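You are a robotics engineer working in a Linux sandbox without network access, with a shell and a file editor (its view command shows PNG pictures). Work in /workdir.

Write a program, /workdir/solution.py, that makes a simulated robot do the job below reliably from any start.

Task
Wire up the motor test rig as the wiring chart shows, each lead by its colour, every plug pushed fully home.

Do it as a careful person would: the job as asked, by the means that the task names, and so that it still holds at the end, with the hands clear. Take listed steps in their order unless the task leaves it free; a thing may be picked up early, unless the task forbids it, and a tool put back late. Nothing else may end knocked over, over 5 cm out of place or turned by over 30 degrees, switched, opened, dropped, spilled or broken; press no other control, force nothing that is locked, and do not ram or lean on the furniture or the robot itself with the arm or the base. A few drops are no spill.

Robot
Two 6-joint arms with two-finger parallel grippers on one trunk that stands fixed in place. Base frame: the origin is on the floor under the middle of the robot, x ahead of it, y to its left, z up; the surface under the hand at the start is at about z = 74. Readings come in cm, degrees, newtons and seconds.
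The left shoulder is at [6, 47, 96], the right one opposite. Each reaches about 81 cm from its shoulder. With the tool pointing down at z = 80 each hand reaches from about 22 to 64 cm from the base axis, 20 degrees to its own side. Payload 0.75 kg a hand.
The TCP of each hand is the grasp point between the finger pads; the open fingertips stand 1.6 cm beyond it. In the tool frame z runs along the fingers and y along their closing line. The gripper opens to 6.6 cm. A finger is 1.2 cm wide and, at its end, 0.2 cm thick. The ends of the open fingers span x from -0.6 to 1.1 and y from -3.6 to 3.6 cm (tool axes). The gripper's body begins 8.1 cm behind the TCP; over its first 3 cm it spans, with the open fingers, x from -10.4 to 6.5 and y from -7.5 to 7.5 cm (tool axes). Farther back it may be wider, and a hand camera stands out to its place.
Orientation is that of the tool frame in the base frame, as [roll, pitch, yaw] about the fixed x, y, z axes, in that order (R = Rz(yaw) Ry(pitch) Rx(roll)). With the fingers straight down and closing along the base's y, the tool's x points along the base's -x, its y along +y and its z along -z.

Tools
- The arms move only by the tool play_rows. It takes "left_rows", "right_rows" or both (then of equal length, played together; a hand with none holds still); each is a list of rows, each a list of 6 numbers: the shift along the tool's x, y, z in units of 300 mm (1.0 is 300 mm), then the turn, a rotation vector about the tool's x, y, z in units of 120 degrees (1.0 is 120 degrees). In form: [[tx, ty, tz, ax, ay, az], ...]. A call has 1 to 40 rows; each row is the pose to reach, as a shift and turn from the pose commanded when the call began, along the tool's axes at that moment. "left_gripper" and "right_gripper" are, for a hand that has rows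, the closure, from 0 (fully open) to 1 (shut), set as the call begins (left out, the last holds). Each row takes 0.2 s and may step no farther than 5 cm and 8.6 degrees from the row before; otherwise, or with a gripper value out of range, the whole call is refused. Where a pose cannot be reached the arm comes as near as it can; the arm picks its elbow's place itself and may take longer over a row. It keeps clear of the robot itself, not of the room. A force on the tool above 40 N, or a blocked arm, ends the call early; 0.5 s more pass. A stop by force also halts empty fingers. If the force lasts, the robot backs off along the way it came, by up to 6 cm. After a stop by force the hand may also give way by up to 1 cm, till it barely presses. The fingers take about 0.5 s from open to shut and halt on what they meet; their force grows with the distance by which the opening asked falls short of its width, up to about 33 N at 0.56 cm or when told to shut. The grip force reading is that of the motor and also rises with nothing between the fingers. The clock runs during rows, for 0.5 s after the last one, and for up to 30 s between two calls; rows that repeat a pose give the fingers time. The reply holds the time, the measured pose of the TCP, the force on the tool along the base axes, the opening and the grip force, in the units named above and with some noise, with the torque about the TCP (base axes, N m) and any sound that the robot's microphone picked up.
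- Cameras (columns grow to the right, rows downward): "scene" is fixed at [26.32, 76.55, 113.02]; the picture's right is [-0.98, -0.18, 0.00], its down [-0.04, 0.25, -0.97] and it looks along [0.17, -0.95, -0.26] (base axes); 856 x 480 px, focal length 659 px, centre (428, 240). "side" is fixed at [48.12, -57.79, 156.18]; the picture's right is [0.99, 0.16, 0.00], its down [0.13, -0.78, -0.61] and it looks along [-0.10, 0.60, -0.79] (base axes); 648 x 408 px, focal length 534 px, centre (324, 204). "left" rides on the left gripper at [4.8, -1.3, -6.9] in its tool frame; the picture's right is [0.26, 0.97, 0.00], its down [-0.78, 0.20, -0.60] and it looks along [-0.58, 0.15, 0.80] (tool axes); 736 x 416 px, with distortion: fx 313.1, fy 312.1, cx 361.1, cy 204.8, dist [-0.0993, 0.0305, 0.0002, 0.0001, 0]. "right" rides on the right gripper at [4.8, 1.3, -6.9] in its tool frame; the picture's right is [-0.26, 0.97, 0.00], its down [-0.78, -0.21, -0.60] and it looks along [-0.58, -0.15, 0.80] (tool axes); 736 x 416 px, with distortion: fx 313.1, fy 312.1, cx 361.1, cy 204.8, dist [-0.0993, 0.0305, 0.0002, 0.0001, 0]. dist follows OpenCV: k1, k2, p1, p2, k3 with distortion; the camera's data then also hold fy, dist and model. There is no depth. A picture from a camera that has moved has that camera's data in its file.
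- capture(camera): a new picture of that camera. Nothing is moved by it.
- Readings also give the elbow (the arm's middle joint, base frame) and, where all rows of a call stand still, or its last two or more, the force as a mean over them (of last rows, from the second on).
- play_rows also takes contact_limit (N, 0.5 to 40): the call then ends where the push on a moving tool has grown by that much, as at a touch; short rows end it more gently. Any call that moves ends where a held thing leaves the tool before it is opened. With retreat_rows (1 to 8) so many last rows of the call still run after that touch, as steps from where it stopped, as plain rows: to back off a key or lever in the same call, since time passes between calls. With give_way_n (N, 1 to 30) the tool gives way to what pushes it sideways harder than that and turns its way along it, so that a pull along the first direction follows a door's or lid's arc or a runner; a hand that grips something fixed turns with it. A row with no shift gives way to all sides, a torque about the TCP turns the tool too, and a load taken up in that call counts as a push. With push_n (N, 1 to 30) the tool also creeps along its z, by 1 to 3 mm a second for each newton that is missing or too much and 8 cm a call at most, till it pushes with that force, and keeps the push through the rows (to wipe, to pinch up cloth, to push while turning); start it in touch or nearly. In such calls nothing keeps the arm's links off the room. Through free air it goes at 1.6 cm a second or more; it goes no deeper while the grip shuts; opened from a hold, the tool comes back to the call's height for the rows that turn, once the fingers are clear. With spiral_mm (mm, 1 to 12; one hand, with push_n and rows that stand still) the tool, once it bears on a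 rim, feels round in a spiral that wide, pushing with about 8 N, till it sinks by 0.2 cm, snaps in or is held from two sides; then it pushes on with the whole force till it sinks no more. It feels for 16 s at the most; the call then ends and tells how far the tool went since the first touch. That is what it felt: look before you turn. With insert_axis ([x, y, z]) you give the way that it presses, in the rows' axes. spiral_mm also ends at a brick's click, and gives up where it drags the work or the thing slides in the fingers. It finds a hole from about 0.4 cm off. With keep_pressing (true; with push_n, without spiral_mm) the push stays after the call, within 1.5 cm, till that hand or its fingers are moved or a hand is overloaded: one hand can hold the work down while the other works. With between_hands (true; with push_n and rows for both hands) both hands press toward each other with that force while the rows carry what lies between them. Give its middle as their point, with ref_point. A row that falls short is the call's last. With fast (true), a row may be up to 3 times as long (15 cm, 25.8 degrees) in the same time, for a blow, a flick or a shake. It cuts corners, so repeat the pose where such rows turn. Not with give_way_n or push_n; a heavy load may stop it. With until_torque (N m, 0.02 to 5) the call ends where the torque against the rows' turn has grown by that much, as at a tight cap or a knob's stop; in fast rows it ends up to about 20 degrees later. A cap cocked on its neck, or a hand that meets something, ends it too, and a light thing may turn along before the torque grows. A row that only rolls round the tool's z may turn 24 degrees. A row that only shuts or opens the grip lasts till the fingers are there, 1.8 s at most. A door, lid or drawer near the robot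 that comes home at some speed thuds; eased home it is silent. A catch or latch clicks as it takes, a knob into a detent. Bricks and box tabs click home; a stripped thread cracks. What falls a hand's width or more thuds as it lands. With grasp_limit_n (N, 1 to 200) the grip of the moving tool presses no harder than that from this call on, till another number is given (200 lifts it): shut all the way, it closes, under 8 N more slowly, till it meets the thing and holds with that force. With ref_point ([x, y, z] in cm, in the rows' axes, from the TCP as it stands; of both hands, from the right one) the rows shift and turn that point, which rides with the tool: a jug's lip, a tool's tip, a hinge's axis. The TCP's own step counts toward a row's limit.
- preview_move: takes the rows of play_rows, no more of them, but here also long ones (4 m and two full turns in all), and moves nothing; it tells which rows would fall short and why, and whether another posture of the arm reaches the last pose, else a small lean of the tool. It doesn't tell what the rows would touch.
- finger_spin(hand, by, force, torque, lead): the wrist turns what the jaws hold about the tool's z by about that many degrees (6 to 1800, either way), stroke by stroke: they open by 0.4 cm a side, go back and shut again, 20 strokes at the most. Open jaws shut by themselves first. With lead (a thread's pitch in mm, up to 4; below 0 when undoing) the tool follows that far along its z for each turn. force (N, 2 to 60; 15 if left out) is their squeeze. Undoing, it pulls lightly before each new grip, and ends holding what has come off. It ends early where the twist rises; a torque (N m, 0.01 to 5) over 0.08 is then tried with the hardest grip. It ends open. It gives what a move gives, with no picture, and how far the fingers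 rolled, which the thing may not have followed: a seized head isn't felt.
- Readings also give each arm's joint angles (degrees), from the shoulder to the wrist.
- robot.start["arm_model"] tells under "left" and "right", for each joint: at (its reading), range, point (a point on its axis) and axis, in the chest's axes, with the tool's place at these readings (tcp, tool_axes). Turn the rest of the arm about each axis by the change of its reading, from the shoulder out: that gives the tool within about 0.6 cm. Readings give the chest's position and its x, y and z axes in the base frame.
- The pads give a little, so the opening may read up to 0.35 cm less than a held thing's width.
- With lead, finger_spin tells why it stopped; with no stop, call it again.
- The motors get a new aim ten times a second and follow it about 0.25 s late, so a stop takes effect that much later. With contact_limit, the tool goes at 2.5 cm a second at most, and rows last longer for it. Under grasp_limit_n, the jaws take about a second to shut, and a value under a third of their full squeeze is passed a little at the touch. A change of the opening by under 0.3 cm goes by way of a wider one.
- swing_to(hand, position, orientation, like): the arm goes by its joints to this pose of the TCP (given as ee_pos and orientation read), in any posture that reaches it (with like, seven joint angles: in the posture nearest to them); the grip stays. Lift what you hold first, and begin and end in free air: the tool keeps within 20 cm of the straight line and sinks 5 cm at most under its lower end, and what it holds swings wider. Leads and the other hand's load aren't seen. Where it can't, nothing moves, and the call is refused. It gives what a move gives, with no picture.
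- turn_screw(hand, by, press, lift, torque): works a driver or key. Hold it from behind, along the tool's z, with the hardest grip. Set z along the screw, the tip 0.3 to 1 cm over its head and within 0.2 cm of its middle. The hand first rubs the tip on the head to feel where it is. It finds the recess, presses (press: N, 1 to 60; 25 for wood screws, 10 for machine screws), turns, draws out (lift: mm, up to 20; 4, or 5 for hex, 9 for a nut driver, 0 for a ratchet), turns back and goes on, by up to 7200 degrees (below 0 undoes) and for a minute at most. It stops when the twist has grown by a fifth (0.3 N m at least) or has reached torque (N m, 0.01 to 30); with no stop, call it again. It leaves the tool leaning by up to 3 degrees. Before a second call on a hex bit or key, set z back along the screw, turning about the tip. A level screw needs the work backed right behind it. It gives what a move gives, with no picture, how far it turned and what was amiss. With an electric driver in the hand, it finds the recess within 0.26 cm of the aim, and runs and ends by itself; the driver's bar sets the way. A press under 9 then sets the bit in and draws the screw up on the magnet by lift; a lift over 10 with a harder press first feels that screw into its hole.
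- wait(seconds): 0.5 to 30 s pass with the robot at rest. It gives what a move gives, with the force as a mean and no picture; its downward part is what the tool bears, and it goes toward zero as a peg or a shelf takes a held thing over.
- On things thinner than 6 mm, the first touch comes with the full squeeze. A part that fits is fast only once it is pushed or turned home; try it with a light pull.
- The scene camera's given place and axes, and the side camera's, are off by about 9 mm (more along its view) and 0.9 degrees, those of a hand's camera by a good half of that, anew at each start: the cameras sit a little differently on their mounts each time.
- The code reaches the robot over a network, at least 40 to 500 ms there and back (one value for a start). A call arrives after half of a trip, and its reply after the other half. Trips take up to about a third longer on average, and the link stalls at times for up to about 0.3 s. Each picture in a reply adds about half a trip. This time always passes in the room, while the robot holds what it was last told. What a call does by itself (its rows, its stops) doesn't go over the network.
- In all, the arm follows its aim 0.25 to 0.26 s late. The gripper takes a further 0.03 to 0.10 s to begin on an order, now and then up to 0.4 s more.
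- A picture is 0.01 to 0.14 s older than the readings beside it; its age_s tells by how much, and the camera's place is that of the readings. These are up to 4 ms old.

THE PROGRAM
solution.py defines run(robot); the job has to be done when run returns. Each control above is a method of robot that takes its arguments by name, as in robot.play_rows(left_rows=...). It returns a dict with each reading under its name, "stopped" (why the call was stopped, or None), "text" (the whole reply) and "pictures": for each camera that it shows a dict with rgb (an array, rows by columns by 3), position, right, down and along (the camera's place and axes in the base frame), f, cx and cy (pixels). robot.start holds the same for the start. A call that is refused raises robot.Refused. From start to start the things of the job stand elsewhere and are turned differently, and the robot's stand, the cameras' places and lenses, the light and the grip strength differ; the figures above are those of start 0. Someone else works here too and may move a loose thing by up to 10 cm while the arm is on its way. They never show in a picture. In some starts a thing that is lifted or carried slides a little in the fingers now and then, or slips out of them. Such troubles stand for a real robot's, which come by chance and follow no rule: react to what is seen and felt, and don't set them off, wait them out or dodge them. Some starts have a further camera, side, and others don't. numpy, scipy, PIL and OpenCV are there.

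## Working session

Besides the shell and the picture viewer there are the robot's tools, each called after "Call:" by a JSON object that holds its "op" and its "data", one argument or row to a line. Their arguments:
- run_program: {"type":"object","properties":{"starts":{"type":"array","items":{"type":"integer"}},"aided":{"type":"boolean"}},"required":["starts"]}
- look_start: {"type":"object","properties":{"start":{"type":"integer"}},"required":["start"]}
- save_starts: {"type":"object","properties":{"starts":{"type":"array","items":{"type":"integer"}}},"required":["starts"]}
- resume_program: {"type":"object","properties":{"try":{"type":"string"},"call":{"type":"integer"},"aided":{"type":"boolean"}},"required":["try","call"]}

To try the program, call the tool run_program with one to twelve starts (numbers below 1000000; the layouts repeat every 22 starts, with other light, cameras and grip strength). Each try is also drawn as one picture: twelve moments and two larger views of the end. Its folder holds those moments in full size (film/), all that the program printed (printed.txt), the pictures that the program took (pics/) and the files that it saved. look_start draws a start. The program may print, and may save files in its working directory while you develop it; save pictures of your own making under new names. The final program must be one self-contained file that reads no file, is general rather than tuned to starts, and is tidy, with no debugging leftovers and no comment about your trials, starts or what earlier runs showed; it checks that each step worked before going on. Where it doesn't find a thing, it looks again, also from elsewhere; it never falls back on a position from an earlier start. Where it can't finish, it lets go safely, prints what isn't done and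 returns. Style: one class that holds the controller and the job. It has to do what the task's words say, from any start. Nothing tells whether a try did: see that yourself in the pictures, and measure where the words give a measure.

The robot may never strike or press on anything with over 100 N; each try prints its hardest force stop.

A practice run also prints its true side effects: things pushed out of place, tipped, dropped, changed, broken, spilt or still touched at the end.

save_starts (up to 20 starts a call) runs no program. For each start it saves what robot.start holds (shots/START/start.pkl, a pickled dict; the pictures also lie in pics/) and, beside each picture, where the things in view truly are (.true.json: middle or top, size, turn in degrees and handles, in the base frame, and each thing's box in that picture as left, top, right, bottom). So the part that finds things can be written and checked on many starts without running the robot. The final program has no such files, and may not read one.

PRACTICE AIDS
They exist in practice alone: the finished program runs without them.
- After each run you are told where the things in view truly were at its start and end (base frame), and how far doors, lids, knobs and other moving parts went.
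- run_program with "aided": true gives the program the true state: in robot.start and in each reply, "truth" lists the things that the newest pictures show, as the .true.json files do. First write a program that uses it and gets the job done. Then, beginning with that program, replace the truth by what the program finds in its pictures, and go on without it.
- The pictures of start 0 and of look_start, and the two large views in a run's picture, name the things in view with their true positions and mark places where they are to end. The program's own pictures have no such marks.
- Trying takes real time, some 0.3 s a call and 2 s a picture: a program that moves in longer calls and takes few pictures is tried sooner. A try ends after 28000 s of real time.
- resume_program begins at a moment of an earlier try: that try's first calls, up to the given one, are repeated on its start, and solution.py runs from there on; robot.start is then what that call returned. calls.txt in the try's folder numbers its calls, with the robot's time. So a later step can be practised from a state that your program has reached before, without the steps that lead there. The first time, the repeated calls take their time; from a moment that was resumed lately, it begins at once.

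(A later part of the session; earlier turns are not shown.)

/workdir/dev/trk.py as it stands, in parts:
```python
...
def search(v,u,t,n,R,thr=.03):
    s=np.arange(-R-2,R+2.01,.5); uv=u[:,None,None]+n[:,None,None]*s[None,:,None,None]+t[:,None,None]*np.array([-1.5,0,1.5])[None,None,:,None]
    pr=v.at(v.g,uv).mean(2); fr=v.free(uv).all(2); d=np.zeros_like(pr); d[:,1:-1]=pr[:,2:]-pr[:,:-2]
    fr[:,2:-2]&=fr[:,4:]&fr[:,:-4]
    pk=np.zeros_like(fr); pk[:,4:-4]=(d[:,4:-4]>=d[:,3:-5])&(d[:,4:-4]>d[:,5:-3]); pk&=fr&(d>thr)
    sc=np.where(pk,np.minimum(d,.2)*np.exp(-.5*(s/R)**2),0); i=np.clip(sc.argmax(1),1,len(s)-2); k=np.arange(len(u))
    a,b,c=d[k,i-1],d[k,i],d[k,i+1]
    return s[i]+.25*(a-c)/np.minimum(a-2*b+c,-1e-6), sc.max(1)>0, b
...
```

Call:
{"op": "run_program", "data": {
  "starts": [3301,4425,7331,9070,11164,14311,17106,19835,27163,44456,69121,100494]
}}

```text
start 3301: the program ran to its end; ended at 585 s after 381 calls; force stops 0; side effects: none; picture: runs/028_start3301/film.png
truly, at the start (base frame, cm): red test lead middle [36.5, 24.3, 75.7]; red plug middle [33.9, 11.0, 76.0], turned 176.0 degrees; red plug middle [37.5, 10.8, 76.0], turned -2.0 degrees; yellow test lead middle [34.4, -13.1, 75.7]; yellow plug middle [33.4, 0.4, 76.0], turned -3.0 degrees; yellow plug middle [37.0, 0.2, 76.0], turned 177.0 degrees; black test lead middle [43.6, 26.9, 75.6]; black plug middle [40.9, 10.6, 76.0], turned -3.0 degrees; black plug middle [44.5, 10.4, 76.0], turned -3.0 degrees; green test lead middle [41.4, -13.4, 75.7]; green plug middle [40.4, 0.0, 76.0], turned 173.0 degrees; green plug middle [44.0, -0.2, 76.0], turned 176.0 degrees; blue test lead middle [48.4, -13.8, 75.7]; blue plug middle [47.4, -0.3, 76.0], turned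 176.0 degrees; blue plug middle [50.9, -0.5, 76.0], turned 176.0 degrees; motor test rig middle [47.9, 4.9, 81.0], turned -93.0 degrees
truly, at the end (base frame, cm): red test lead middle [41.7, 24.8, 78.2]; red plug middle [54.4, 18.2, 79.4], turned -93.0 degrees; red plug middle [55.0, 28.8, 79.4], turned -94.0 degrees; yellow test lead middle [41.0, 7.2, 77.3]; yellow plug middle [54.1, 13.0, 79.4], turned -94.0 degrees; yellow plug middle [53.6, 4.3, 79.4], turned 87.0 degrees; black test lead middle [42.4, 18.0, 77.0]; black plug middle [53.4, -0.5, 79.4], turned 87.0 degrees; black plug middle [55.3, 34.4, 79.4], turned 87.0 degrees; green test lead middle [43.3, -16.8, 78.0]; green plug middle [53.1, -5.3, 79.4], turned 87.0 degrees; green plug middle [52.3, -19.2, 79.4], turned -94.0 degrees; blue test lead middle [43.1, -18.0, 77.5]; blue plug middle [52.9, -10.1, 79.4], turned -94.0 degrees; blue plug middle [52.0, -24.4, 79.4], turned 87.0 degrees
Setback: the plug is not where it was
All ten plugs are home.

start 4425: the program ran to its end; ended at 629 s after 377 calls; force stops 0; side effects: none; picture: runs/028_start4425/film.png
truly, at the start (base frame, cm): red test lead middle [32.8, 15.9, 75.7]; red plug middle [31.6, 2.5, 76.0], turned -178.0 degrees; red plug middle [35.2, 2.6, 76.0], turned 4.0 degrees; yellow test lead middle [34.6, -21.4, 75.7]; yellow plug middle [32.1, -8.1, 76.0], turned 3.0 degrees; yellow plug middle [35.7, -7.9, 76.0], turned -177.0 degrees; black test lead middle [39.6, 19.3, 75.6]; black plug middle [38.6, 2.8, 76.0], turned 3.0 degrees; black plug middle [42.2, 3.0, 76.0], turned 3.0 degrees; green test lead middle [41.6, -21.1, 75.7]; green plug middle [39.1, -7.8, 76.0], turned 179.0 degrees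; green plug middle [42.7, -7.6, 76.0], turned -178.0 degrees; blue test lead middle [48.5, -20.8, 75.7]; blue plug middle [46.1, -7.4, 76.0], turned -178.0 degrees; blue plug middle [49.7, -7.3, 76.0], turned -178.0 degrees; motor test rig middle [46.2, -2.1, 81.0], turned -87.0 degrees
truly, at the end (base frame, cm): red test lead middle [38.1, 16.2, 77.5]; red plug middle [51.3, 11.7, 79.4], turned -88.0 degrees; red plug middle [50.7, 22.3, 79.4], turned 95.0 degrees; yellow test lead middle [38.8, 0.1, 77.3]; yellow plug middle [51.5, 6.5, 79.4], turned 93.0 degrees; yellow plug middle [51.9, -2.2, 79.4], turned 93.0 degrees; black test lead middle [39.2, 9.7, 77.1]; black plug middle [52.2, -6.9, 79.4], turned 93.0 degrees; black plug middle [50.5, 27.9, 79.4], turned 93.0 degrees; green test lead middle [40.7, -19.5, 77.6]; green plug middle [52.4, -11.7, 79.4], turned 86.0 degrees; green plug middle [53.1, -25.7, 79.4], turned 92.0 degrees; blue test lead middle [43.7, -26.0, 78.3]; blue plug middle [52.6, -16.5, 79.4], turned -88.0 degrees; blue plug middle [53.3, -30.9, 79.4], turned -88.0 degrees
Setback: the plug is not where it was
Setback: the plug is not where it was
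All ten plugs are home.

start 7331: the program ran to its end; ended at 553 s after 342 calls; force stops 0; side effects: none; picture: runs/028_start7331/film.png
truly, at the start (base frame, cm): red test lead middle [36.4, 30.9, 75.7]; red plug middle [34.0, 17.6, 76.0], turned 177.0 degrees; red plug middle [37.6, 17.4, 76.0], turned -2.0 degrees; yellow test lead middle [34.7, -6.5, 75.7]; yellow plug middle [33.5, 7.0, 76.0], turned -2.0 degrees; yellow plug middle [37.1, 6.9, 76.0], turned 177.0 degrees; black test lead middle [43.5, 33.6, 75.6]; black plug middle [41.0, 17.3, 76.0], turned -2.0 degrees; black plug middle [44.6, 17.1, 76.0], turned -2.0 degrees; green test lead middle [41.7, -6.7, 75.7]; green plug middle [40.5, 6.7, 76.0], turned 174.0 degrees; green plug middle [44.1, 6.6, 76.0], turned 177.0 degrees; blue test lead middle [48.7, -7.1, 75.7]; blue plug middle [47.5, 6.4, 76.0], turned 177.0 degrees; blue plug middle [51.1, 6.3, 76.0], turned 177.0 degrees; motor test rig middle [48.0, 11.7, 81.0], turned -92.0 degrees
truly, at the end (base frame, cm): red test lead middle [41.6, 30.7, 77.5]; red plug middle [54.3, 25.0, 79.4], turned -93.0 degrees; red plug middle [54.8, 35.6, 79.4], turned -93.0 degrees; yellow test lead middle [40.9, 14.7, 77.3]; yellow plug middle [54.1, 19.8, 79.4], turned -89.0 degrees; yellow plug middle [53.8, 11.1, 79.4], turned 86.0 degrees; black test lead middle [42.0, 24.2, 77.1]; black plug middle [53.5, 6.4, 79.4], turned 88.0 degrees; black plug middle [55.0, 41.2, 79.4], turned 88.0 degrees; green test lead middle [41.0, -4.9, 77.8]; green plug middle [53.3, 1.6, 79.4], turned 87.0 degrees; green plug middle [52.7, -12.4, 79.4], turned 87.0 degrees; blue test lead middle [45.4, -13.1, 77.5]; blue plug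 middle [53.1, -3.2, 79.4], turned -93.0 degrees; blue plug middle [52.5, -17.6, 79.4], turned -93.0 degrees; motor test rig middle [48.1, 11.7, 81.0], turned -92.0 degrees
Setback: the plug is not where it was
All ten plugs are home.

start 9070: the program ran to its end; ended at 607 s after 338 calls; force stops 0; side effects: none; picture: runs/028_start9070/film.png
truly, at the start (base frame, cm): red test lead middle [28.3, 21.7, 75.7]; red plug middle [26.2, 8.4, 76.0], turned 178.0 degrees; red plug middle [29.8, 8.3, 76.0], turned 0.0 degrees; yellow test lead middle [27.5, -15.7, 75.7]; yellow plug middle [26.0, -2.2, 76.0], turned -1.0 degrees; yellow plug middle [29.6, -2.3, 76.0], turned 179.0 degrees; black test lead middle [35.4, 24.6, 75.6]; black plug middle [33.2, 8.2, 76.0], turned -1.0 degrees; black plug middle [36.8, 8.1, 76.0], turned -1.0 degrees; green test lead middle [34.5, -15.8, 75.7]; green plug middle [33.0, -2.4, 76.0], turned 175.0 degrees; green plug middle [36.6, -2.5, 76.0], turned 178.0 degrees; blue test lead middle [41.5, -16.0, 75.7]; blue plug middle [40.0, -2.5, 76.0], turned 178.0 degrees; blue plug middle [43.6, -2.6, 76.0], turned 178.0 degrees; motor test rig middle [40.4, 2.8, 81.0], turned -91.0 degrees
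truly, at the end (base frame, cm): red test lead middle [33.6, 22.3, 78.2]; red plug middle [46.5, 16.2, 79.4], turned -91.0 degrees; red plug middle [46.7, 26.8, 79.4], turned -91.0 degrees; yellow test lead middle [33.2, 5.8, 77.4]; yellow plug middle [46.3, 11.0, 79.4], turned 89.0 degrees; yellow plug middle [46.2, 2.3, 79.4], turned 88.0 degrees; black test lead middle [34.0, 15.7, 76.9]; black plug middle [46.0, -2.4, 79.4], turned 89.0 degrees; black plug middle [46.8, 32.4, 79.4], turned -93.0 degrees; green test lead middle [33.5, -13.8, 77.6]; green plug middle [45.9, -7.3, 79.4], turned 79.0 degrees; green plug middle [45.6, -21.2, 79.4], turned 88.0 degrees; blue test lead middle [36.8, -21.1, 78.1]; blue plug middle [45.8, -12.1, 79.4], turned 91.0 degrees; blue plug middle [45.5, -26.4, 79.4], turned -92.0 degrees
Setback: the plug is not where it was
All ten plugs are home.

start 11164: the program ran to its end; ended at 541 s after 349 calls; force stops 0; side effects: none; picture: runs/028_start11164/film.png
truly, at the start (base frame, cm): red test lead middle [33.4, 3.5, 75.7]; red plug middle [32.5, -10.0, 76.0], turned -177.0 degrees; red plug middle [36.1, -9.8, 76.0], turned 4.0 degrees; yellow test lead middle [35.8, -33.8, 75.7]; yellow plug middle [33.1, -20.6, 76.0], turned 4.0 degrees; yellow plug middle [36.8, -20.3, 76.0], turned -177.0 degrees; black test lead middle [40.2, 7.0, 75.6]; black plug middle [39.5, -9.5, 76.0], turned 4.0 degrees; black plug middle [43.1, -9.3, 76.0], turned 4.0 degrees; green test lead middle [42.8, -33.4, 75.7]; green plug middle [40.1, -20.1, 76.0], turned -180.0 degrees; green plug middle [43.7, -19.9, 76.0], turned -177.0 degrees; blue test lead middle [49.7, -33.0, 75.7]; blue plug middle [47.1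, -19.7, 76.0], turned -177.0 degrees; blue plug middle [50.7, -19.5, 76.0], turned -177.0 degrees; motor test rig middle [47.1, -14.4, 81.0], turned -86.0 degrees
truly, at the end (base frame, cm): red test lead middle [39.5, 1.0, 77.4]; red plug middle [52.0, -0.4, 79.4], turned 94.0 degrees; red plug middle [51.3, 10.1, 79.4], turned 97.0 degrees; yellow test lead middle [39.6, -12.1, 77.4]; yellow plug middle [52.3, -5.6, 79.4], turned -91.0 degrees; yellow plug middle [52.8, -14.3, 79.4], turned 94.0 degrees; black test lead middle [39.9, -2.2, 77.1]; black plug middle [53.1, -19.1, 79.4], turned 94.0 degrees; black plug middle [50.9, 15.7, 79.4], turned 94.0 degrees; green test lead middle [44.4, -34.4, 78.4]; green plug middle [53.4, -23.9, 79.4], turned -86.0 degrees; green plug middle [54.2, -37.9, 79.4], turned -87.0 degrees; blue test lead middle [44.8, -38.6, 78.4]; blue plug middle [53.7, -28.7, 79.4], turned 94.0 degrees; blue plug middle [54.6, -43.1, 79.4], turned 94.0 degrees; motor test rig middle [47.1, -14.4, 81.0], turned -86.0 degrees
Setback: the plug is not where it was
All ten plugs are home.

start 14311: the program ran to its end; ended at 545 s after 358 calls; force stops 0; side effects: none; picture: runs/028_start14311/film.png
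truly, at the start (base frame, cm): red test lead middle [28.6, 1.7, 75.7]; red plug middle [27.4, -11.8, 76.0], turned -178.0 degrees; red plug middle [31.0, -11.6, 76.0], turned 4.0 degrees; yellow test lead middle [30.4, -35.7, 75.7]; yellow plug middle [27.9, -22.4, 76.0], turned 3.0 degrees; yellow plug middle [31.6, -22.2, 76.0], turned -177.0 degrees; black test lead middle [35.4, 5.0, 75.6]; black plug middle [34.5, -11.5, 76.0], turned 3.0 degrees; black plug middle [38.0, -11.3, 76.0], turned 3.0 degrees; green test lead middle [37.4, -35.3, 75.7]; green plug middle [34.9, -22.1, 76.0], turned 179.0 degrees; green plug middle [38.6, -21.9, 76.0], turned -178.0 degrees; blue test lead middle [44.4, -35.0, 75.7]; blue plug middle [41.9, -21.7, 76.0], turned -178.0 degrees; blue plug middle [45.5, -21.5, 76.0], turned -178.0 degrees; motor test rig middle [42.0, -16.4, 81.0], turned -87.0 degrees
truly, at the end (base frame, cm): red test lead middle [34.0, 1.9, 77.4]; red plug middle [47.0, -2.5, 79.4], turned -88.0 degrees; red plug middle [46.6, 8.0, 79.4], turned 93.0 degrees; yellow test lead middle [34.6, -14.0, 77.4]; yellow plug middle [47.3, -7.7, 79.4], turned -87.0 degrees; yellow plug middle [47.7, -16.4, 79.4], turned -88.0 degrees; black test lead middle [34.9, -4.6, 77.1]; black plug middle [48.0, -21.2, 79.4], turned -88.0 degrees; black plug middle [46.3, 13.6, 79.4], turned 93.0 degrees; green test lead middle [39.3, -36.7, 77.7]; green plug middle [48.2, -26.0, 79.4], turned -80.0 degrees; green plug middle [48.9, -40.0, 79.4], turned -88.0 degrees; blue test lead middle [38.7, -39.2, 79.7]; blue plug middle [48.4, -30.8, 79.4], turned -88.0 degrees; blue plug middle [49.1, -45.2, 79.4], turned 93.0 degrees; motor test rig middle [42.0, -16.4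, 81.0], turned -87.0 degrees
All ten plugs are home.

start 17106: the program ran to its end; ended at 578 s after 362 calls; force stops 0; side effects: none; picture: runs/028_start17106/film.png
truly, at the start (base frame, cm): red test lead middle [36.5, 23.5, 75.7]; red plug middle [34.6, 10.1, 76.0], turned 179.0 degrees; red plug middle [38.3, 10.1, 76.0], turned 0.0 degrees; yellow test lead middle [36.3, -13.9, 75.7]; yellow plug middle [34.6, -0.5, 76.0], turned 0.0 degrees; yellow plug middle [38.2, -0.5, 76.0], turned 179.0 degrees; black test lead middle [43.6, 26.5, 75.6]; black plug middle [41.7, 10.1, 76.0], turned 0.0 degrees; black plug middle [45.3, 10.1, 76.0], turned 0.0 degrees; green test lead middle [43.3, -13.9, 75.7]; green plug middle [41.6, -0.5, 76.0], turned 176.0 degrees; green plug middle [45.2, -0.6, 76.0], turned 179.0 degrees; blue test lead middle [50.3, -14.0, 75.7]; blue plug middle [48.6, -0.6, 76.0], turned 179.0 degrees; blue plug middle [52.2, -0.6, 76.0], turned 179.0 degrees; motor test rig middle [48.9, 4.7, 81.0], turned -90.0 degrees
truly, at the end (base frame, cm): red test lead middle [41.6, 23.7, 78.1]; red plug middle [54.6, 18.3, 79.4], turned -90.0 degrees; red plug middle [54.8, 28.9, 79.4], turned -92.0 degrees; yellow test lead middle [41.9, 6.7, 77.3]; yellow plug middle [54.7, 13.1, 79.4], turned -87.0 degrees; yellow plug middle [54.7, 4.4, 79.4], turned 89.0 degrees; black test lead middle [42.4, 17.4, 77.0]; black plug middle [54.5, -0.4, 79.4], turned 90.0 degrees; black plug middle [54.8, 34.5, 79.4], turned 91.0 degrees; green test lead middle [44.6, -15.1, 78.5]; green plug middle [54.6, -5.2, 79.4], turned -90.0 degrees; green plug middle [54.5, -19.2, 79.4], turned -91.0 degrees; blue test lead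 middle [44.8, -19.2, 78.4]; blue plug middle [54.5, -10.0, 79.4], turned -92.0 degrees; blue plug middle [54.5, -24.4, 79.4], turned 90.0 degrees
Setback: the plug is not where it was
Setback: the plug is not where it was
All ten plugs are home.

start 19835: the program ran to its end; ended at 601 s after 374 calls; force stops 0; side effects: none; picture: runs/028_start19835/film.png
truly, at the start (base frame, cm): red test lead middle [37.1, 13.9, 75.7]; red plug middle [35.2, 0.5, 76.0], turned 179.0 degrees; red plug middle [38.8, 0.5, 76.0], turned 1.0 degrees; yellow test lead middle [36.9, -23.5, 75.7]; yellow plug middle [35.2, -10.1, 76.0], turned 0.0 degrees; yellow plug middle [38.8, -10.1, 76.0], turned 180.0 degrees; black test lead middle [44.1, 16.9, 75.6]; black plug middle [42.2, 0.5, 76.0], turned 0.0 degrees; black plug middle [45.8, 0.5, 76.0], turned 0.0 degrees; green test lead middle [43.9, -23.5, 75.7]; green plug middle [42.2, -10.1, 76.0], turned 176.0 degrees; green plug middle [45.8, -10.1, 76.0], turned 179.0 degrees; blue test lead middle [50.9, -23.6, 75.7]; blue plug middle [49.2, -10.1, 76.0], turned 179.0 degrees; blue plug middle [52.8, -10.2, 76.0], turned 179.0 degrees; motor test rig middle [49.5, -4.8, 81.0], turned -90.0 degrees
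truly, at the end (base frame, cm): red test lead middle [42.5, 13.9, 77.5]; red plug middle [55.3, 8.7, 79.4], turned 96.0 degrees; red plug middle [55.3, 19.3, 79.4], turned 94.0 degrees; yellow test lead middle [42.2, -1.8, 77.4]; yellow plug middle [55.3, 3.5, 79.4], turned 85.0 degrees; yellow plug middle [55.2, -5.2, 79.4], turned 90.0 degrees; black test lead middle [42.9, 7.5, 77.1]; black plug middle [55.2, -10.0, 79.4], turned -91.0 degrees; black plug middle [55.4, 24.9, 79.4], turned 91.0 degrees; green test lead middle [42.8, -21.9, 78.1]; green plug middle [55.2, -14.8, 79.4], turned -90.0 degrees; green plug middle [55.1, -28.8, 79.4], turned -90.0 degrees; blue test lead middle [47.4, -30.2, 78.9]; blue plug middle [55.2, -19.6, 79.4], turned 90.0 degrees; blue plug middle [55.1, -34.0, 79.4], turned -91.0 degrees
Setback: the plug is not where it was
All ten plugs are home.

start 27163: the program ran to its end; ended at 565 s after 366 calls; force stops 0; side effects: none; picture: runs/028_start27163/film.png
truly, at the start (base frame, cm): red test lead middle [26.2, 13.1, 75.7]; red plug middle [25.1, -0.3, 76.0], turned -178.0 degrees; red plug middle [28.7, -0.2, 76.0], turned 3.0 degrees; yellow test lead middle [28.0, -24.3, 75.7]; yellow plug middle [25.6, -10.9, 76.0], turned 3.0 degrees; yellow plug middle [29.2, -10.8, 76.0], turned -177.0 degrees; black test lead middle [33.1, 16.5, 75.6]; black plug middle [32.1, 0.0, 76.0], turned 3.0 degrees; black plug middle [35.7, 0.2, 76.0], turned 3.0 degrees; green test lead middle [35.0, -23.9, 75.7]; green plug middle [32.6, -10.6, 76.0], turned 179.0 degrees; green plug middle [36.2, -10.4, 76.0], turned -178.0 degrees; blue test lead middle [42.0, -23.6, 75.7]; blue plug middle [39.6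, -10.3, 76.0], turned -178.0 degrees; blue plug middle [43.2, -10.1, 76.0], turned -178.0 degrees; motor test rig middle [39.6, -5.0, 81.0], turned -87.0 degrees
truly, at the end (base frame, cm): red test lead middle [31.6, 13.6, 77.5]; red plug middle [44.7, 8.9, 79.4], turned -88.0 degrees; red plug middle [44.2, 19.5, 79.4], turned 98.0 degrees; yellow test lead middle [32.3, -2.6, 77.3]; yellow plug middle [45.0, 3.7, 79.4], turned -86.0 degrees; yellow plug middle [45.4, -5.0, 79.4], turned -87.0 degrees; black test lead middle [32.4, 6.9, 77.0]; black plug middle [45.6, -9.8, 79.4], turned 93.0 degrees; black plug middle [43.9, 25.1, 79.4], turned 93.0 degrees; green test lead middle [38.3, -25.3, 77.4]; green plug middle [45.8, -14.6, 79.4], turned -86.0 degrees; green plug middle [46.5, -28.6, 79.4], turned -86.0 degrees; blue test lead middle [40.9, -29.6, 77.3]; blue plug middle [46.1, -19.4, 79.4], turned -88.0 degrees; blue plug middle [46.6, -33.8, 79.4], turned 93.0 degrees
Setback: the plug is not where it was
All ten plugs are home.

start 44456: the program ran to its end; ended at 575 s after 387 calls; force stops 0; side effects: none; picture: runs/028_start44456/film.png
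truly, at the start (base frame, cm): red test lead middle [37.9, 9.3, 75.7]; red plug middle [36.6, -4.2, 76.0], turned -178.0 degrees; red plug middle [40.2, -4.1, 76.0], turned 3.0 degrees; yellow test lead middle [39.2, -28.1, 75.7]; yellow plug middle [36.9, -14.8, 76.0], turned 2.0 degrees; yellow plug middle [40.6, -14.7, 76.0], turned -178.0 degrees; black test lead middle [44.7, 12.5, 75.6]; black plug middle [43.6, -4.0, 76.0], turned 2.0 degrees; black plug middle [47.2, -3.8, 76.0], turned 2.0 degrees; green test lead middle [46.2, -27.9, 75.7]; green plug middle [44.0, -14.5, 76.0], turned 179.0 degrees; green plug middle [47.6, -14.4, 76.0], turned -178.0 degrees; blue test lead middle [53.2, -27.6, 75.7]; blue plug middle [51.0, -14.3, 76.0], turned -178.0 degrees; blue plug middle [54.6, -14.2, 76.0], turned -179.0 degrees; motor test rig middle [51.1, -9.0, 81.0], turned -88.0 degrees
truly, at the end (base frame, cm): red test lead middle [43.0, 9.7, 77.9]; red plug middle [56.3, 4.8, 79.4], turned -88.0 degrees; red plug middle [55.9, 15.4, 79.4], turned -89.0 degrees; yellow test lead middle [43.7, -6.5, 77.4]; yellow plug middle [56.5, -0.4, 79.4], turned 90.0 degrees; yellow plug middle [56.8, -9.1, 79.4], turned 93.0 degrees; black test lead middle [43.5, 3.5, 77.0]; black plug middle [57.0, -13.9, 79.4], turned 97.0 degrees; black plug middle [55.7, 21.0, 79.4], turned -89.0 degrees; green test lead middle [47.6, -28.8, 78.2]; green plug middle [57.2, -18.7, 79.4], turned -88.0 degrees; green plug middle [57.7, -32.6, 79.4], turned -88.0 degrees; blue test lead middle [49.9, -34.3, 78.4]; blue plug middle [57.3, -23.5, 79.4], turned 92.0 degrees; blue plug middle [57.9, -37.8, 79.4], turned 108.0 degrees
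Setback: the plug is not where it was
All ten plugs are home.

start 69121: the program ran to its end; ended at 672 s after 367 calls; force stops 0; side effects: none; picture: runs/028_start69121/film.png
truly, at the start (base frame, cm): red test lead middle [37.4, 14.9, 75.7]; red plug middle [35.5, 1.5, 76.0], turned 179.0 degrees; red plug middle [39.1, 1.5, 76.0], turned 0.0 degrees; yellow test lead middle [37.1, -22.6, 75.7]; yellow plug middle [35.4, -9.1, 76.0], turned 0.0 degrees; yellow plug middle [39.1, -9.2, 76.0], turned 179.0 degrees; black test lead middle [44.4, 17.8, 75.6]; black plug middle [42.5, 1.4, 76.0], turned 0.0 degrees; black plug middle [46.1, 1.4, 76.0], turned 0.0 degrees; green test lead middle [44.1, -22.6, 75.7]; green plug middle [42.4, -9.2, 76.0], turned 176.0 degrees; green plug middle [46.1, -9.2, 76.0], turned 179.0 degrees; blue test lead middle [51.1, -22.7, 75.7]; blue plug middle [49.5, -9.2, 76.0], turned 179.0 degrees; blue plug middle [53.1, -9.3, 76.0], turned 179.0 degrees; motor test rig middle [49.8, -3.9, 81.0], turned -90.0 degrees
truly, at the end (base frame, cm): red test lead middle [43.4, 16.4, 77.4]; red plug middle [55.6, 9.6, 79.4], turned 90.0 degrees; red plug middle [55.7, 20.2, 79.4], turned -92.0 degrees; yellow test lead middle [42.5, -1.2, 77.5]; yellow plug middle [55.6, 4.4, 79.4], turned 88.0 degrees; yellow plug middle [55.5, -4.3, 79.4], turned 90.0 degrees; black test lead middle [42.9, 8.6, 77.5]; black plug middle [55.5, -9.1, 79.4], turned -91.0 degrees; black plug middle [55.7, 25.8, 79.4], turned 90.0 degrees; green test lead middle [46.2, -23.9, 78.5]; green plug middle [55.5, -13.9, 79.4], turned -90.0 degrees; green plug middle [55.4, -27.9, 79.4], turned -91.0 degrees; blue test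 lead middle [45.6, -27.8, 78.5]; blue plug middle [55.4, -18.7, 79.4], turned -91.0 degrees; blue plug middle [55.3, -33.1, 79.4], turned 91.0 degrees
Setback: the plug is not where it was
Setback: the plug is not where it was
All ten plugs are home.

start 100494: the program ran to its end; ended at 515 s after 347 calls; force stops 0; side effects: none; picture: runs/028_start100494/film.png
truly, at the start (base frame, cm): red test lead middle [31.0, 26.6, 75.7]; red plug middle [29.2, 13.2, 76.0], turned 180.0 degrees; red plug middle [32.8, 13.2, 76.0], turned 1.0 degrees; yellow test lead middle [31.0, -10.9, 75.7]; yellow plug middle [29.2, 2.6, 76.0], turned 0.0 degrees; yellow plug middle [32.8, 2.6, 76.0], turned 180.0 degrees; black test lead middle [38.0, 29.6, 75.6]; black plug middle [36.2, 13.2, 76.0], turned 0.0 degrees; black plug middle [39.8, 13.2, 76.0], turned 0.0 degrees; green test lead middle [38.0, -10.8, 75.7]; green plug middle [36.2, 2.6, 76.0], turned 177.0 degrees; green plug middle [39.8, 2.6, 76.0], turned 180.0 degrees; blue test lead middle [45.0, -10.9, 75.7]; blue plug middle [43.2, 2.6, 76.0], turned 180.0 degrees; blue plug middle [46.8, 2.6, 76.0], turned 179.0 degrees; motor test rig middle [43.5, 7.9, 81.0], turned -90.0 degrees
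truly, at the end (base frame, cm): red test lead middle [36.3, 26.7, 77.5]; red plug middle [49.2, 21.5, 79.4], turned -90.0 degrees; red plug middle [49.2, 32.1, 79.4], turned -91.0 degrees; yellow test lead middle [41.5, 4.3, 78.2]; yellow plug middle [49.1, 16.2, 79.4], turned -86.0 degrees; yellow plug middle [49.2, 7.6, 79.4], turned 90.0 degrees; black test lead middle [37.6, 20.3, 76.9]; black plug middle [49.2, 2.8, 79.4], turned 90.0 degrees; black plug middle [49.2, 37.7, 79.4], turned 90.0 degrees; green test lead middle [39.1, -4.6, 78.1]; green plug middle [49.2, -2.0, 79.4], turned -76.0 degrees; green plug middle [49.2, -16.0, 79.4], turned 89.0 degrees; blue test lead middle [39.9, -15.8, 78.1]; blue plug middle [49.2, -6.8, 79.4], turned -91.0 degrees; blue plug middle [49.2, -21.2, 79.4], turned 90.0 degrees; motor test rig middle [43.5, 7.9, 81.0], turned -90.0 degrees
Setback: the plug is not where it was
All ten plugs are home.
```

```bash
cd /workdir; ls runs/028_start3301 runs/028_start3301/film; cat > dev/verify2.py <<'E'
import numpy as np
D={
3301:"r54.4,18.2 r55.0,28.8 y54.1,13.0 y53.6,4.3 k53.4,-0.5 k55.3,34.4 g53.1,-5.3 g52.3,-19.2 b52.9,-10.1 b52.0,-24.4 R47.9,4.9",
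4425:"r51.3,11.7 r50.7,22.3 y51.5,6.5 y51.9,-2.2 k52.2,-6.9 k50.5,27.9 g52.4,-11.7 g53.1,-25.7 b52.6,-16.5 b53.3,-30.9 R46.2,-2.1",
7331:"r54.3,25.0 r54.8,35.6 y54.1,19.8 y53.8,11.1 k53.5,6.4 k55.0,41.2 g53.3,1.6 g52.7,-12.4 b53.1,-3.2 b52.5,-17.6 R48.1,11.7",
9070:"r46.5,16.2 r46.7,26.8 y46.3,11.0 y46.2,2.3 k46.0,-2.4 k46.8,32.4 g45.9,-7.3 g45.6,-21.2 b45.8,-12.1 b45.5,-26.4 R40.4,2.8",
11164:"r52.0,-0.4 r51.3,10.1 y52.3,-5.6 y52.8,-14.3 k53.1,-19.1 k50.9,15.7 g53.4,-23.9 g54.2,-37.9 b53.7,-28.7 b54.6,-43.1 R47.1,-14.4",
14311:"r47.0,-2.5 r46.6,8.0 y47.3,-7.7 y47.7,-16.4 k48.0,-21.2 k46.3,13.6 g48.2,-26.0 g48.9,-40.0 b48.4,-30.8 b49.1,-45.2 R42.0,-16.4",
17106:"r54.6,18.3 r54.8,28.9 y54.7,13.1 y54.7,4.4 k54.5,-0.4 k54.8,34.5 g54.6,-5.2 g54.5,-19.2 b54.5,-10.0 b54.5,-24.4 R48.9,4.7",
19835:"r55.3,8.7 r55.3,19.3 y55.3,3.5 y55.2,-5.2 k55.2,-10.0 k55.4,24.9 g55.2,-14.8 g55.1,-28.8 b55.2,-19.6 b55.1,-34.0 R49.5,-4.8",
27163:"r44.7,8.9 r44.2,19.5 y45.0,3.7 y45.4,-5.0 k45.6,-9.8 k43.9,25.1 g45.8,-14.6 g46.5,-28.6 b46.1,-19.4 b46.6,-33.8 R39.6,-5.0",
44456:"r56.3,4.8 r55.9,15.4 y56.5,-0.4 y56.8,-9.1 k57.0,-13.9 k55.7,21.0 g57.2,-18.7 g57.7,-32.6 b57.3,-23.5 b57.9,-37.8 R51.1,-9.0",
69121:"r55.6,9.6 r55.7,20.2 y55.6,4.4 y55.5,-4.3 k55.5,-9.1 k55.7,25.8 g55.5,-13.9 g55.4,-27.9 b55.4,-18.7 b55.3,-33.1 R49.8,-3.9",
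100494:"r49.2,21.5 r49.2,32.1 y49.1,16.2 y49.2,7.6 k49.2,2.8 k49.2,37.7 g49.2,-2.0 g49.2,-16.0 b49.2,-6.8 b49.2,-21.2 R43.5,7.9"}
np.set_printoptions(precision=2,suppress=True,linewidth=200)
for s,t in D.items():
    it=[(w[0],np.array(eval(w[1:]))) for w in t.split()]; R=it.pop()[1]; it.sort(key=lambda x:-x[1][1])
    P=np.array([p for _,p in it])-R; k,c=np.polyfit(P[:,1],P[:,0],1); a=-np.arctan(k)
    x=P@[np.cos(a),np.sin(a)]; y=P@[-np.sin(a),np.cos(a)]
    print(s,''.join(c for c,_ in it),'ahead',x,'y err max',np.abs(y+.25-[30.1,24.5,13.9,8.7,0,-4.8,-9.6,-14.4,-23.6,-28.8]).max().round(2))
E
python3 dev/verify2.py; cmp solution.py runs/028_start3301/solution.py && echo same
```

```text
runs/028_start3301:
calls.txt
film
film.png
pics
printed.txt
solution.py

runs/028_start3301/film:
00_0s.png
01_23s.png
02_50s.png
03_91s.png
04_118s.png
05_150s.png
06_188s.png
07_235s.png
08_293s.png
09_389s.png
10_490s.png
11_585s.png
3301 krryykgbgb ahead [5.75 5.76 5.75 5.74 5.72 5.79 5.76 5.83 5.73 5.72] y err max 0.05
4425 krryykgbgb ahead [5.74 5.67 5.76 5.71 5.69 5.76 5.73 5.7  5.75 5.7 ] y err max 0.13
7331 krryykgbgb ahead [5.63 5.67 5.62 5.65 5.72 5.62 5.63 5.64 5.63 5.66] y err max 0.1
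9070 krryykgbgb ahead [5.73 5.75 5.79 5.71 5.81 5.72 5.73 5.74 5.74 5.76] y err max 0.12
11164 krryykgbgb ahead [5.64 5.7  5.75 5.73 5.7  5.7  5.7  5.71 5.64 5.72] y err max 0.06
14311 krryykgbgb ahead [5.73 5.77 5.66 5.71 5.69 5.76 5.73 5.7  5.76 5.71] y err max 0.1
17106 krryykgbgb ahead [5.74 5.77 5.63 5.75 5.8  5.63 5.75 5.68 5.73 5.76] y err max 0.02
19835 krryykgbgb ahead [5.76 5.69 5.74 5.76 5.7  5.72 5.75 5.77 5.71 5.73] y err max 0.12
27163 krryykgbgb ahead [5.7  5.74 5.75 5.8  5.79 5.77 5.74 5.82 5.79 5.64] y err max 0.05
44456 krryykgbgb ahead [5.71 5.7  5.71 5.72 5.69 5.71 5.73 5.66 5.72 5.72] y err max 0.07
69121 krryykgbgb ahead [5.71 5.74 5.71 5.75 5.7  5.73 5.77 5.7  5.76 5.69] y err max 0.11
100494 krryykgbgb ahead [5.71 5.71 5.7  5.6  5.7  5.7  5.7  5.7  5.69 5.69] y err max 0.15
same
```

View /workdir/runs/028_start14311/film.png

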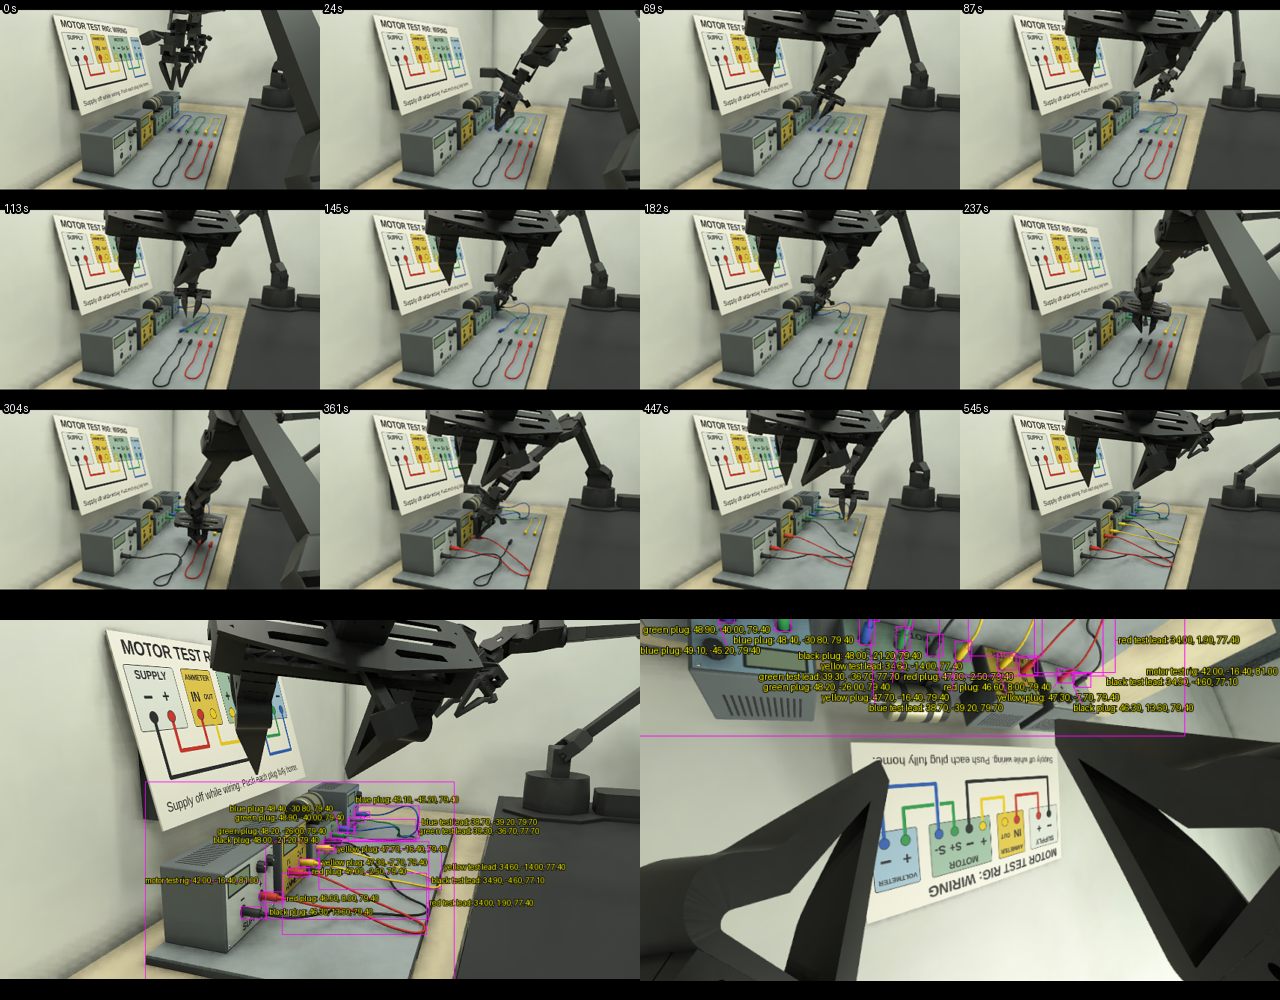

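```bash
cd /workdir; sed -n 420,690p solution.py; python3 - <<'E'
import ast,re,collections
s=open('solution.py').read(); t=ast.parse(s)
names=collections.Counter(re.findall(r'\w+',s))
defs=[n.name for n in ast.walk(t) if isinstance(n,(ast.FunctionDef,ast.ClassDef))]+[x.id for n in t.body if isinstance(n,ast.Assign) for tg in n.targets for x in ast.walk(tg) if isinstance(x,ast.Name)]
print('unused',[d for d in defs if names[d]<2], 'classes',[n.name for n in t.body if isinstance(n,ast.ClassDef)], 'lines',s.count('\n'))
print([l for l in s.splitlines() if re.search(r'trial|debug|TODO|earlier run|start \d|truth',l)])
E
```

```text
def board_grid(step, height, beyond=0):
    x, y = np.meshgrid(np.arange(BOARD_FRONT - beyond, FACE_X + 0.5, step),
                       np.arange(-BOARD_SIDE - beyond, BOARD_SIDE + beyond, step))
    return np.stack([x, y, x * 0 + height], -1)


def past_edge(point):
    """How far a point lies beyond the board's front or sides; below 0 over the board."""
    return max(BOARD_FRONT - point[0], abs(point[1]) - BOARD_SIDE)


def board_colour(view, otherwise):
    """The board's colour in a picture, if enough of it shows."""
    pixels, seen = in_sight(view, carry(view.rig, board_grid(0.7, 0)))
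    return np.median(sample(view.colour, pixels)[seen], 0) if seen.sum() > 40 else otherwise


def chroma(colours):
    level = colours.mean(-1, keepdims=True)
    return (colours - level) / (level + 0.15)


def likeness(colours, name):
    """How much colours, given against the board's, look like a lead's: about 1 on it, 0 off it."""
    found = chroma(colours)
    if name == "black":
        return np.clip(-np.log(colours.mean(-1) + 0.05), 0, np.maximum(2.6 - 12 * norm(found, axis=-1), 0.35))
    wanted = chroma(np.array(TINTS[name], "f4"))
    along = found @ wanted / (wanted @ wanted)
    return np.clip(along - norm(found / norm(wanted) - along[..., None] * unit(wanted), axis=-1), 0, 1)


def tinted(view, name):
    """The view with one lead's colour as its only dark thing."""
    like = likeness(view.colour / view.white, name).astype("f4")
    return altered(view, like=like, signal=-100 * like, grey=like * 0 + 80)


def plug_scores(view, poses, reach=0.13, least_seen=0.7):
    """How well a tinted view shows a plug at each pose in the camera, up to 1.

    Pairs of points, just within and just outside the silhouette, are compared part by part.
    """
    points, _, outward = np.moveaxis(plug_outline(poses), -2, 0)
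    step = outward * np.maximum(reach, 1.3 * poses[:, 2, 3] / view.focal[0])[:, None, None]
    pin = np.broadcast_to(np.linspace((2.1, 0, 0), (2.9, 0, 0), 6), (len(poses), 6, 3))
    inner, outer = np.concatenate([points - step, -0.8 * pin], 1), np.concatenate([points + step, pin], 1)
    (inner, inner_seen), (outer, outer_seen) = (in_sight(view, carry(poses, p)) for p in (inner, outer))
    seen = inner_seen & outer_seen
    contrast = np.clip((sample(view.like, inner) - sample(view.like, outer)) / 0.45, -1, 1) * seen
    mean = contrast.sum(1) / np.maximum(seen.sum(1), least_seen * seen.shape[1])
    starts = [0, 8, 11, 19, 22, 30, 38]
    parts = (np.add.reduceat(contrast, starts, 1) + 2 * mean[:, None]) / (np.add.reduceat(seen, starts, 1) + 2)
    return (mean + parts.min(1)) / 2


def climb(scores, pose, cm, degrees, rounds=4):
    """The pose near a given one that scores best, by drawing ever closer around the best draws."""
    random, wide = np.random.default_rng(0), np.sqrt(np.diag(spread(cm, degrees)))
    mean, sigma = np.zeros(6), wide
    for _ in range(rounds):
        twists = mean + sigma * random.standard_normal((250, 6))
        best = twists[np.argsort(-scores(pose @ twist_to_pose(twists)))[:12]]
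        mean, sigma = best.mean(0), 1.2 * best.std(0) + 0.04 * wide
    return pose @ twist_to_pose(mean)


def grid(*axes):
    return np.array(list(product(*axes)), float).T


def thick_places(view):
    """Places and bearings at which a tinted view shows something as thick as a barrel."""
    plane = board_grid(0.2, BARREL_R, 10)
    pixels, seen = in_sight(view, carry(view.rig, plane))
    like = np.where(seen, np.minimum(sample(view.like, pixels), 1), 0.3).astype("f4")
    x, y = np.meshgrid(*[np.arange(-12, 13) * 0.2] * 2)
    bearings, responses = np.arange(0, 180, 15), []
    for angle in np.radians(bearings):
        along, across = x * np.cos(angle) + y * np.sin(angle), y * np.cos(angle) - x * np.sin(angle)
        bands = [(np.abs(along) < 1.2) & (np.abs(across - offset) < 0.27) for offset in (-1.3, -0.3, 0.3, 1.3)]
        means = [cv2.filter2D(like, -1, (band / band.sum()).astype("f4")) for band in bands]
        responses.append(np.minimum(means[1] - means[0], means[2] - means[3]))
    thick, bearing = np.max(responses, 0), bearings[np.argmax(responses, 0)]
    sight = plane - inv(view.rig)[:3, 3]
    peaks = seen & (thick > 0.15) & (thick == cv2.dilate(thick, np.ones((11, 11))))
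    peaks &= (norm(sight, axis=-1) < 42) & (unit(sight)[..., 2] < -0.33)
    boarded, tabled = [], []
    for cell in sorted(zip(*np.nonzero(peaks)), key=lambda cell: -thick[cell]):
        lower = plane[cell] - sight[cell] * BOARD_HEIGHT / sight[cell][2]
        if past_edge(plane[cell]) < 1:
            boarded.append((plane[cell], bearing[cell]))
        if past_edge(lower) > 0:
            tabled.append((lower, bearing[cell]))
    return boarded[:8] + tabled[:3]


def resting(poses, eye, floor):
    """Plugs moved along their sight lines till they rest on the floor, with the lower end if tilted."""
    x, y, z = np.moveaxis(poses[..., :3, 0], -1, 0)
    rise, sight = np.clip(z, -0.28, 0.28), poses[..., :3, 3] - eye
    drop = floor + BARREL_R + BARREL_HALF * np.abs(rise) - eye[2]
    rot = turn(2, np.degrees(np.arctan2(y, x))) @ turn(1, -np.degrees(np.arcsin(rise)))
    return frame(rot, eye + sight * drop[..., None] / sight[..., 2:])


def fit_lying(view, pose):
    """The plug that a tinted view shows best near a pose in the rig frame, flat or propped on a cable.

    The rarer ways to lie, propped or on the table, have to fit better for the same score.
    """
    eye, on_table = inv(view.rig)[:3, 3], pose[2, 3] < 0

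    def placed(poses):
        return view.rig @ resting(poses, eye, -BOARD_HEIGHT * on_table)

    def fitted(pose, propped):
        for cm, degrees, reach in (((0.6, 0.25, 0), 16, 0.18), ((0.25, 0.08, 0), 6, 0.08)):
            pose = climb(lambda poses: plug_scores(view, placed(poses), reach), pose, cm,
                         (0, propped * degrees / 2, degrees), 3)
        pose = placed(pose)
        core, seen = in_sight(view, carry(pose, np.linspace((-1, 0, 0), (1, 0, 0), 9)))
        hollow = np.mean(seen * np.clip(1 - sample(view.like, core) / 0.35, 0, 1))
        score = plug_scores(view, pose[None])[0] - hollow - 0.12 * propped - 0.2 * on_table
        whole = in_sight(view, carry(pose, plug_solid()))[1].mean() > 0.9
        return SimpleNamespace(pose=inv(view.rig) @ pose, score=score, whole=whole)

    fits = [fitted(frame(turn(2, np.degrees(np.arctan2(pose[1, 0], pose[0, 0]))), pose[:3, 3]), False)]
    if 0.45 < fits[0].score < 0.8 and unit(eye - pose[:3, 3])[2] > 0.6:
        fits += [fitted(fits[0].pose, propped) for propped in (False, True)]
    return max(fits, key=lambda fit: fit.score)


def find_plugs(view, name):
    """Plugs of a colour that lie on the board or on the table beside it, best first."""
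    view = tinted(view, name)
    plugs = [fit_lying(view, frame(turn(2, bearing + flip), place))
             for (place, bearing), flip in product(thick_places(view), (0, 180))]
    plugs = sorted((plug for plug in plugs if plug.pose[0, 3] < FACE_X - BARREL_R), key=lambda plug: -plug.score)
    return [plug for k, plug in enumerate(plugs) if all(apart(plug.pose, other.pose) > 2.5 for other in plugs[:k])]


def fit_edges(view, outline, pose, cm, degrees):
    """Fit a plug's outline to edges of any colour."""
    view = altered(view, signal=view.colour, ceiling=0.5)
    return fit_outline(view, outline, pose, spread(cm, degrees), (4, 3, 3, 2, 2))


def find_held(view, name, expected):
    """Pose in the camera, and score, of a gripped plug that may have slid from where it is expected."""
    def outline(pose):
        return np.vstack([plug_outline(pose), pin_outline(pose)])

    tint, pose = tinted(view, name), expected
    for cm, degrees, reach in (((0.45, 0, 0.25), 10, 0.15), ((0.2, 0.02, 0.1), 4, 0.06)):
        pose = climb(lambda poses: plug_scores(tint, poses, reach, 0.35), pose, cm, (0, degrees, 0))
    still = fit_edges(view, outline, expected, (0.13, 0.04, 0.13), (0.01, 2, 0.5))
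    slid = fit_edges(view, outline, pose, (0.3, 0.04, 0.3), (0.01, 6, 0.5))
    fit = slid if slid.share > still.share + 0.13 else still
    return fit.pose, (fit.share + plug_scores(tint, fit.pose[None], 0.13, 0.35)[0]) / 2


def find_seated(view, name, socket):
    """Depth of the pin, and score, of the plug that sticks in a socket."""
    tint, pose = tinted(view, name), view.rig @ at_socket(socket, 1.4)
    if name == "black":
        angle = np.arange(12) * np.pi / 6
        ring = (FACE_X, SOCKETS[socket], SOCKET_Z) + SOCKET_R * np.c_[0 * angle, np.cos(angle), np.sin(angle)]
        tint.hidden = view.hidden | cover(view, [carry(view.rig, ring)], 2)
    for cm, degrees, reach in (((0.4, 0.08, 0.01), (0, 0.7, 3), 0.15), ((0.15, 0.04, 0.01), (0, 0.5, 1.5), 0.06)):
        pose = climb(lambda poses: plug_scores(tint, poses, reach, 0.5), pose, cm, degrees)
    fit = fit_edges(view, plug_outline, pose, (0.2, 0.03, 0.015), (0.01, 0.7, 1))
    return pin_depth(inv(view.rig) @ fit.pose), plug_scores(tint, pose[None], 0.13, 0.5)[0]


def room_beside(view, plug):
    """How far from a lying plug's axis the board is free of leads, on its left and on its right."""
    widths = np.arange(0.85, 2.3, 0.05)
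    side, out, along = np.meshgrid((1, -1), widths, (-0.7, -0.3, 0.1, 0.5), indexing="ij")
    pixels, seen = in_sight(view, carry(view.rig @ plug, np.stack([along, side * out, 0 * out], -1)))
    colours = sample(view.colour, pixels) / view.white
    taken = seen & np.any([likeness(colours, name) > (0.75 if name == "black" else 0.5) for name in TINTS], 0)
    return np.where(taken.any(2), widths, widths[-1]).min(1)


def pin_depth(pose):
    return pose[0, 3] + PIN_END - FACE_X


def at_socket(socket, depth, roll=0.0):
    """Pose of a plug whose pin is that deep in a socket (in front of it, below 0)."""
    at = np.multiply.outer(depth, (1, 0, 0)) + (FACE_X - PIN_END, SOCKETS[socket], SOCKET_Z)
    return frame(turn(0, roll), at)


def apart(pose, other):
    return norm(pose[:3, 3] - other[:3, 3])


def alike(pose, other):
    return apart(pose, other) < 1.5 and pose[:3, 0] @ other[:3, 0] > np.cos(np.radians(20))


# The chart's sheet: its terminals, in the order of the sockets, and the boxes drawn around them.
TERMINALS = (19.73, 15.91, 8.73, 5.25, -0.64, -3.89, -7.18, -10.43, -16.63, -20.15)
TERMINAL_R, BOX_TOP, BOX_BOTTOM = 0.83, 7.26, -1.89
BOXES = ((22.87, 12.70), (10.85, 3.02), (1.29, -12.32), (-14.55, -22.30))
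CHART_AT, CHART_LEAN = np.array([23.0, -6.0, 29.0]), 15
TABLE_Z = 74.0


def yellow_patches(view, camera):
    """Sight lines to the largest yellow patches, in the frame that the camera's pose is given in."""
    free = view.colour[view.hidden == 0]
    white = np.median(free[free.mean(1) >= np.median(free.mean(1))], 0)
    mask = ((likeness(view.colour / white, "yellow") > 0.5) & (view.hidden == 0)).astype("u1")
    mask = cv2.morphologyEx(mask, cv2.MORPH_OPEN, np.ones((5, 5)))
    mask = cv2.morphologyEx(mask, cv2.MORPH_CLOSE, np.ones((15, 15)))
    _, _, stats, middles = cv2.connectedComponentsWithStats(mask)
    order = 1 + np.argsort(-stats[1:, cv2.CC_STAT_AREA])[:3]
    return [camera[:3, :3] @ sight_line(view, middles[k]) for k in order if stats[k, cv2.CC_STAT_AREA] > 300]


def rig_guesses(view, camera):
    """Poses of the rig, in the base frame, that would put the ammeter's face on a yellow patch."""
    middle, _, top, _ = FACES[1]
    face = np.array([FACE_X, middle, top / 2])
    drop = TABLE_Z + BOARD_HEIGHT + face[2] - camera[2, 3]
    return [frame(at=camera[:3, 3] + line * drop / line[2] - face)
            for line in yellow_patches(view, camera) if line[2] < -0.2]


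def chart_outline():
    samples = []
    for y, angle in product(TERMINALS, np.radians(np.linspace(-45, 225, 10))):
        out = np.array([0, np.cos(angle), np.sin(angle)])
        samples.append(((0, y, 0) + TERMINAL_R * out, (0, -out[2], out[1]), out))
    for left, right in BOXES[1:]:
        for y, sign in ((left, 1), (right, -1)):
            samples += straight_edge((0, y, BOX_BOTTOM + 0.6), (0, y, BOX_TOP - 0.6), (0, sign, 0), 14)
        for z, sign in ((BOX_TOP, 1), (BOX_BOTTOM, -1)):
            samples += straight_edge((0, left - 0.6, z), (0, right + 0.6, z), (0, 0, sign), 14)
    return np.array(samples, float)


def chart_colours(view):
    """The sockets that the chart joins with each colour, or None where it is not plainly seen."""
    camera, darkest = inv(view.rig), view.colour.min(2)
    inked = altered(view, grey=darkest, signal=darkest)
    fits = []
    for line in yellow_patches(view, camera):
        patch = camera[:3, 3] + line * (CHART_AT[0] - camera[0, 3]) / max(line[0], 0.1)
        if patch[2] > 15:
            sheet = frame(turn(1, CHART_LEAN), patch) @ shift(0, -np.mean(BOXES[1]), -(BOX_TOP + BOX_BOTTOM) / 2)
            fits.append(search_outline(inked, chart_outline(), view.rig @ sheet, spread((3, 2, 2), (1.5, 4, 4))))
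    fit = max(fits, key=lambda fit: fit.matched, default=None)
    if fit is None or fit.matched < 110 or fit.share < 0.6:
        return None
    across, up = grid(*[np.linspace(-0.35, 0.35, 4)] * 2)
    pixels, seen = in_sight(view, carry(fit.pose, np.array([np.c_[0 * up, y + across, up] for y in TERMINALS])))
    gaps = [(0, (a[1] + b[0]) / 2, z) for a, b in zip(BOXES, BOXES[1:]) for z in (-1, 1, 3, 5)]
    paper, paper_seen = in_sight(view, carry(fit.pose, np.array(gaps)))
    if not seen.all() or not paper_seen.any():
        return None
    inks = np.median(sample(view.colour, pixels), 1) / np.median(sample(view.colour, paper)[paper_seen], 0)
    names = list(TINTS) * 2
    likes = np.array([likeness(inks, name) for name in names])
    rows, terminals = linear_sum_assignment(-likes)
    if likes[rows, terminals].min() < 0.45:
unused ['__init__'] classes ['Wiring'] lines 1591
[]
```

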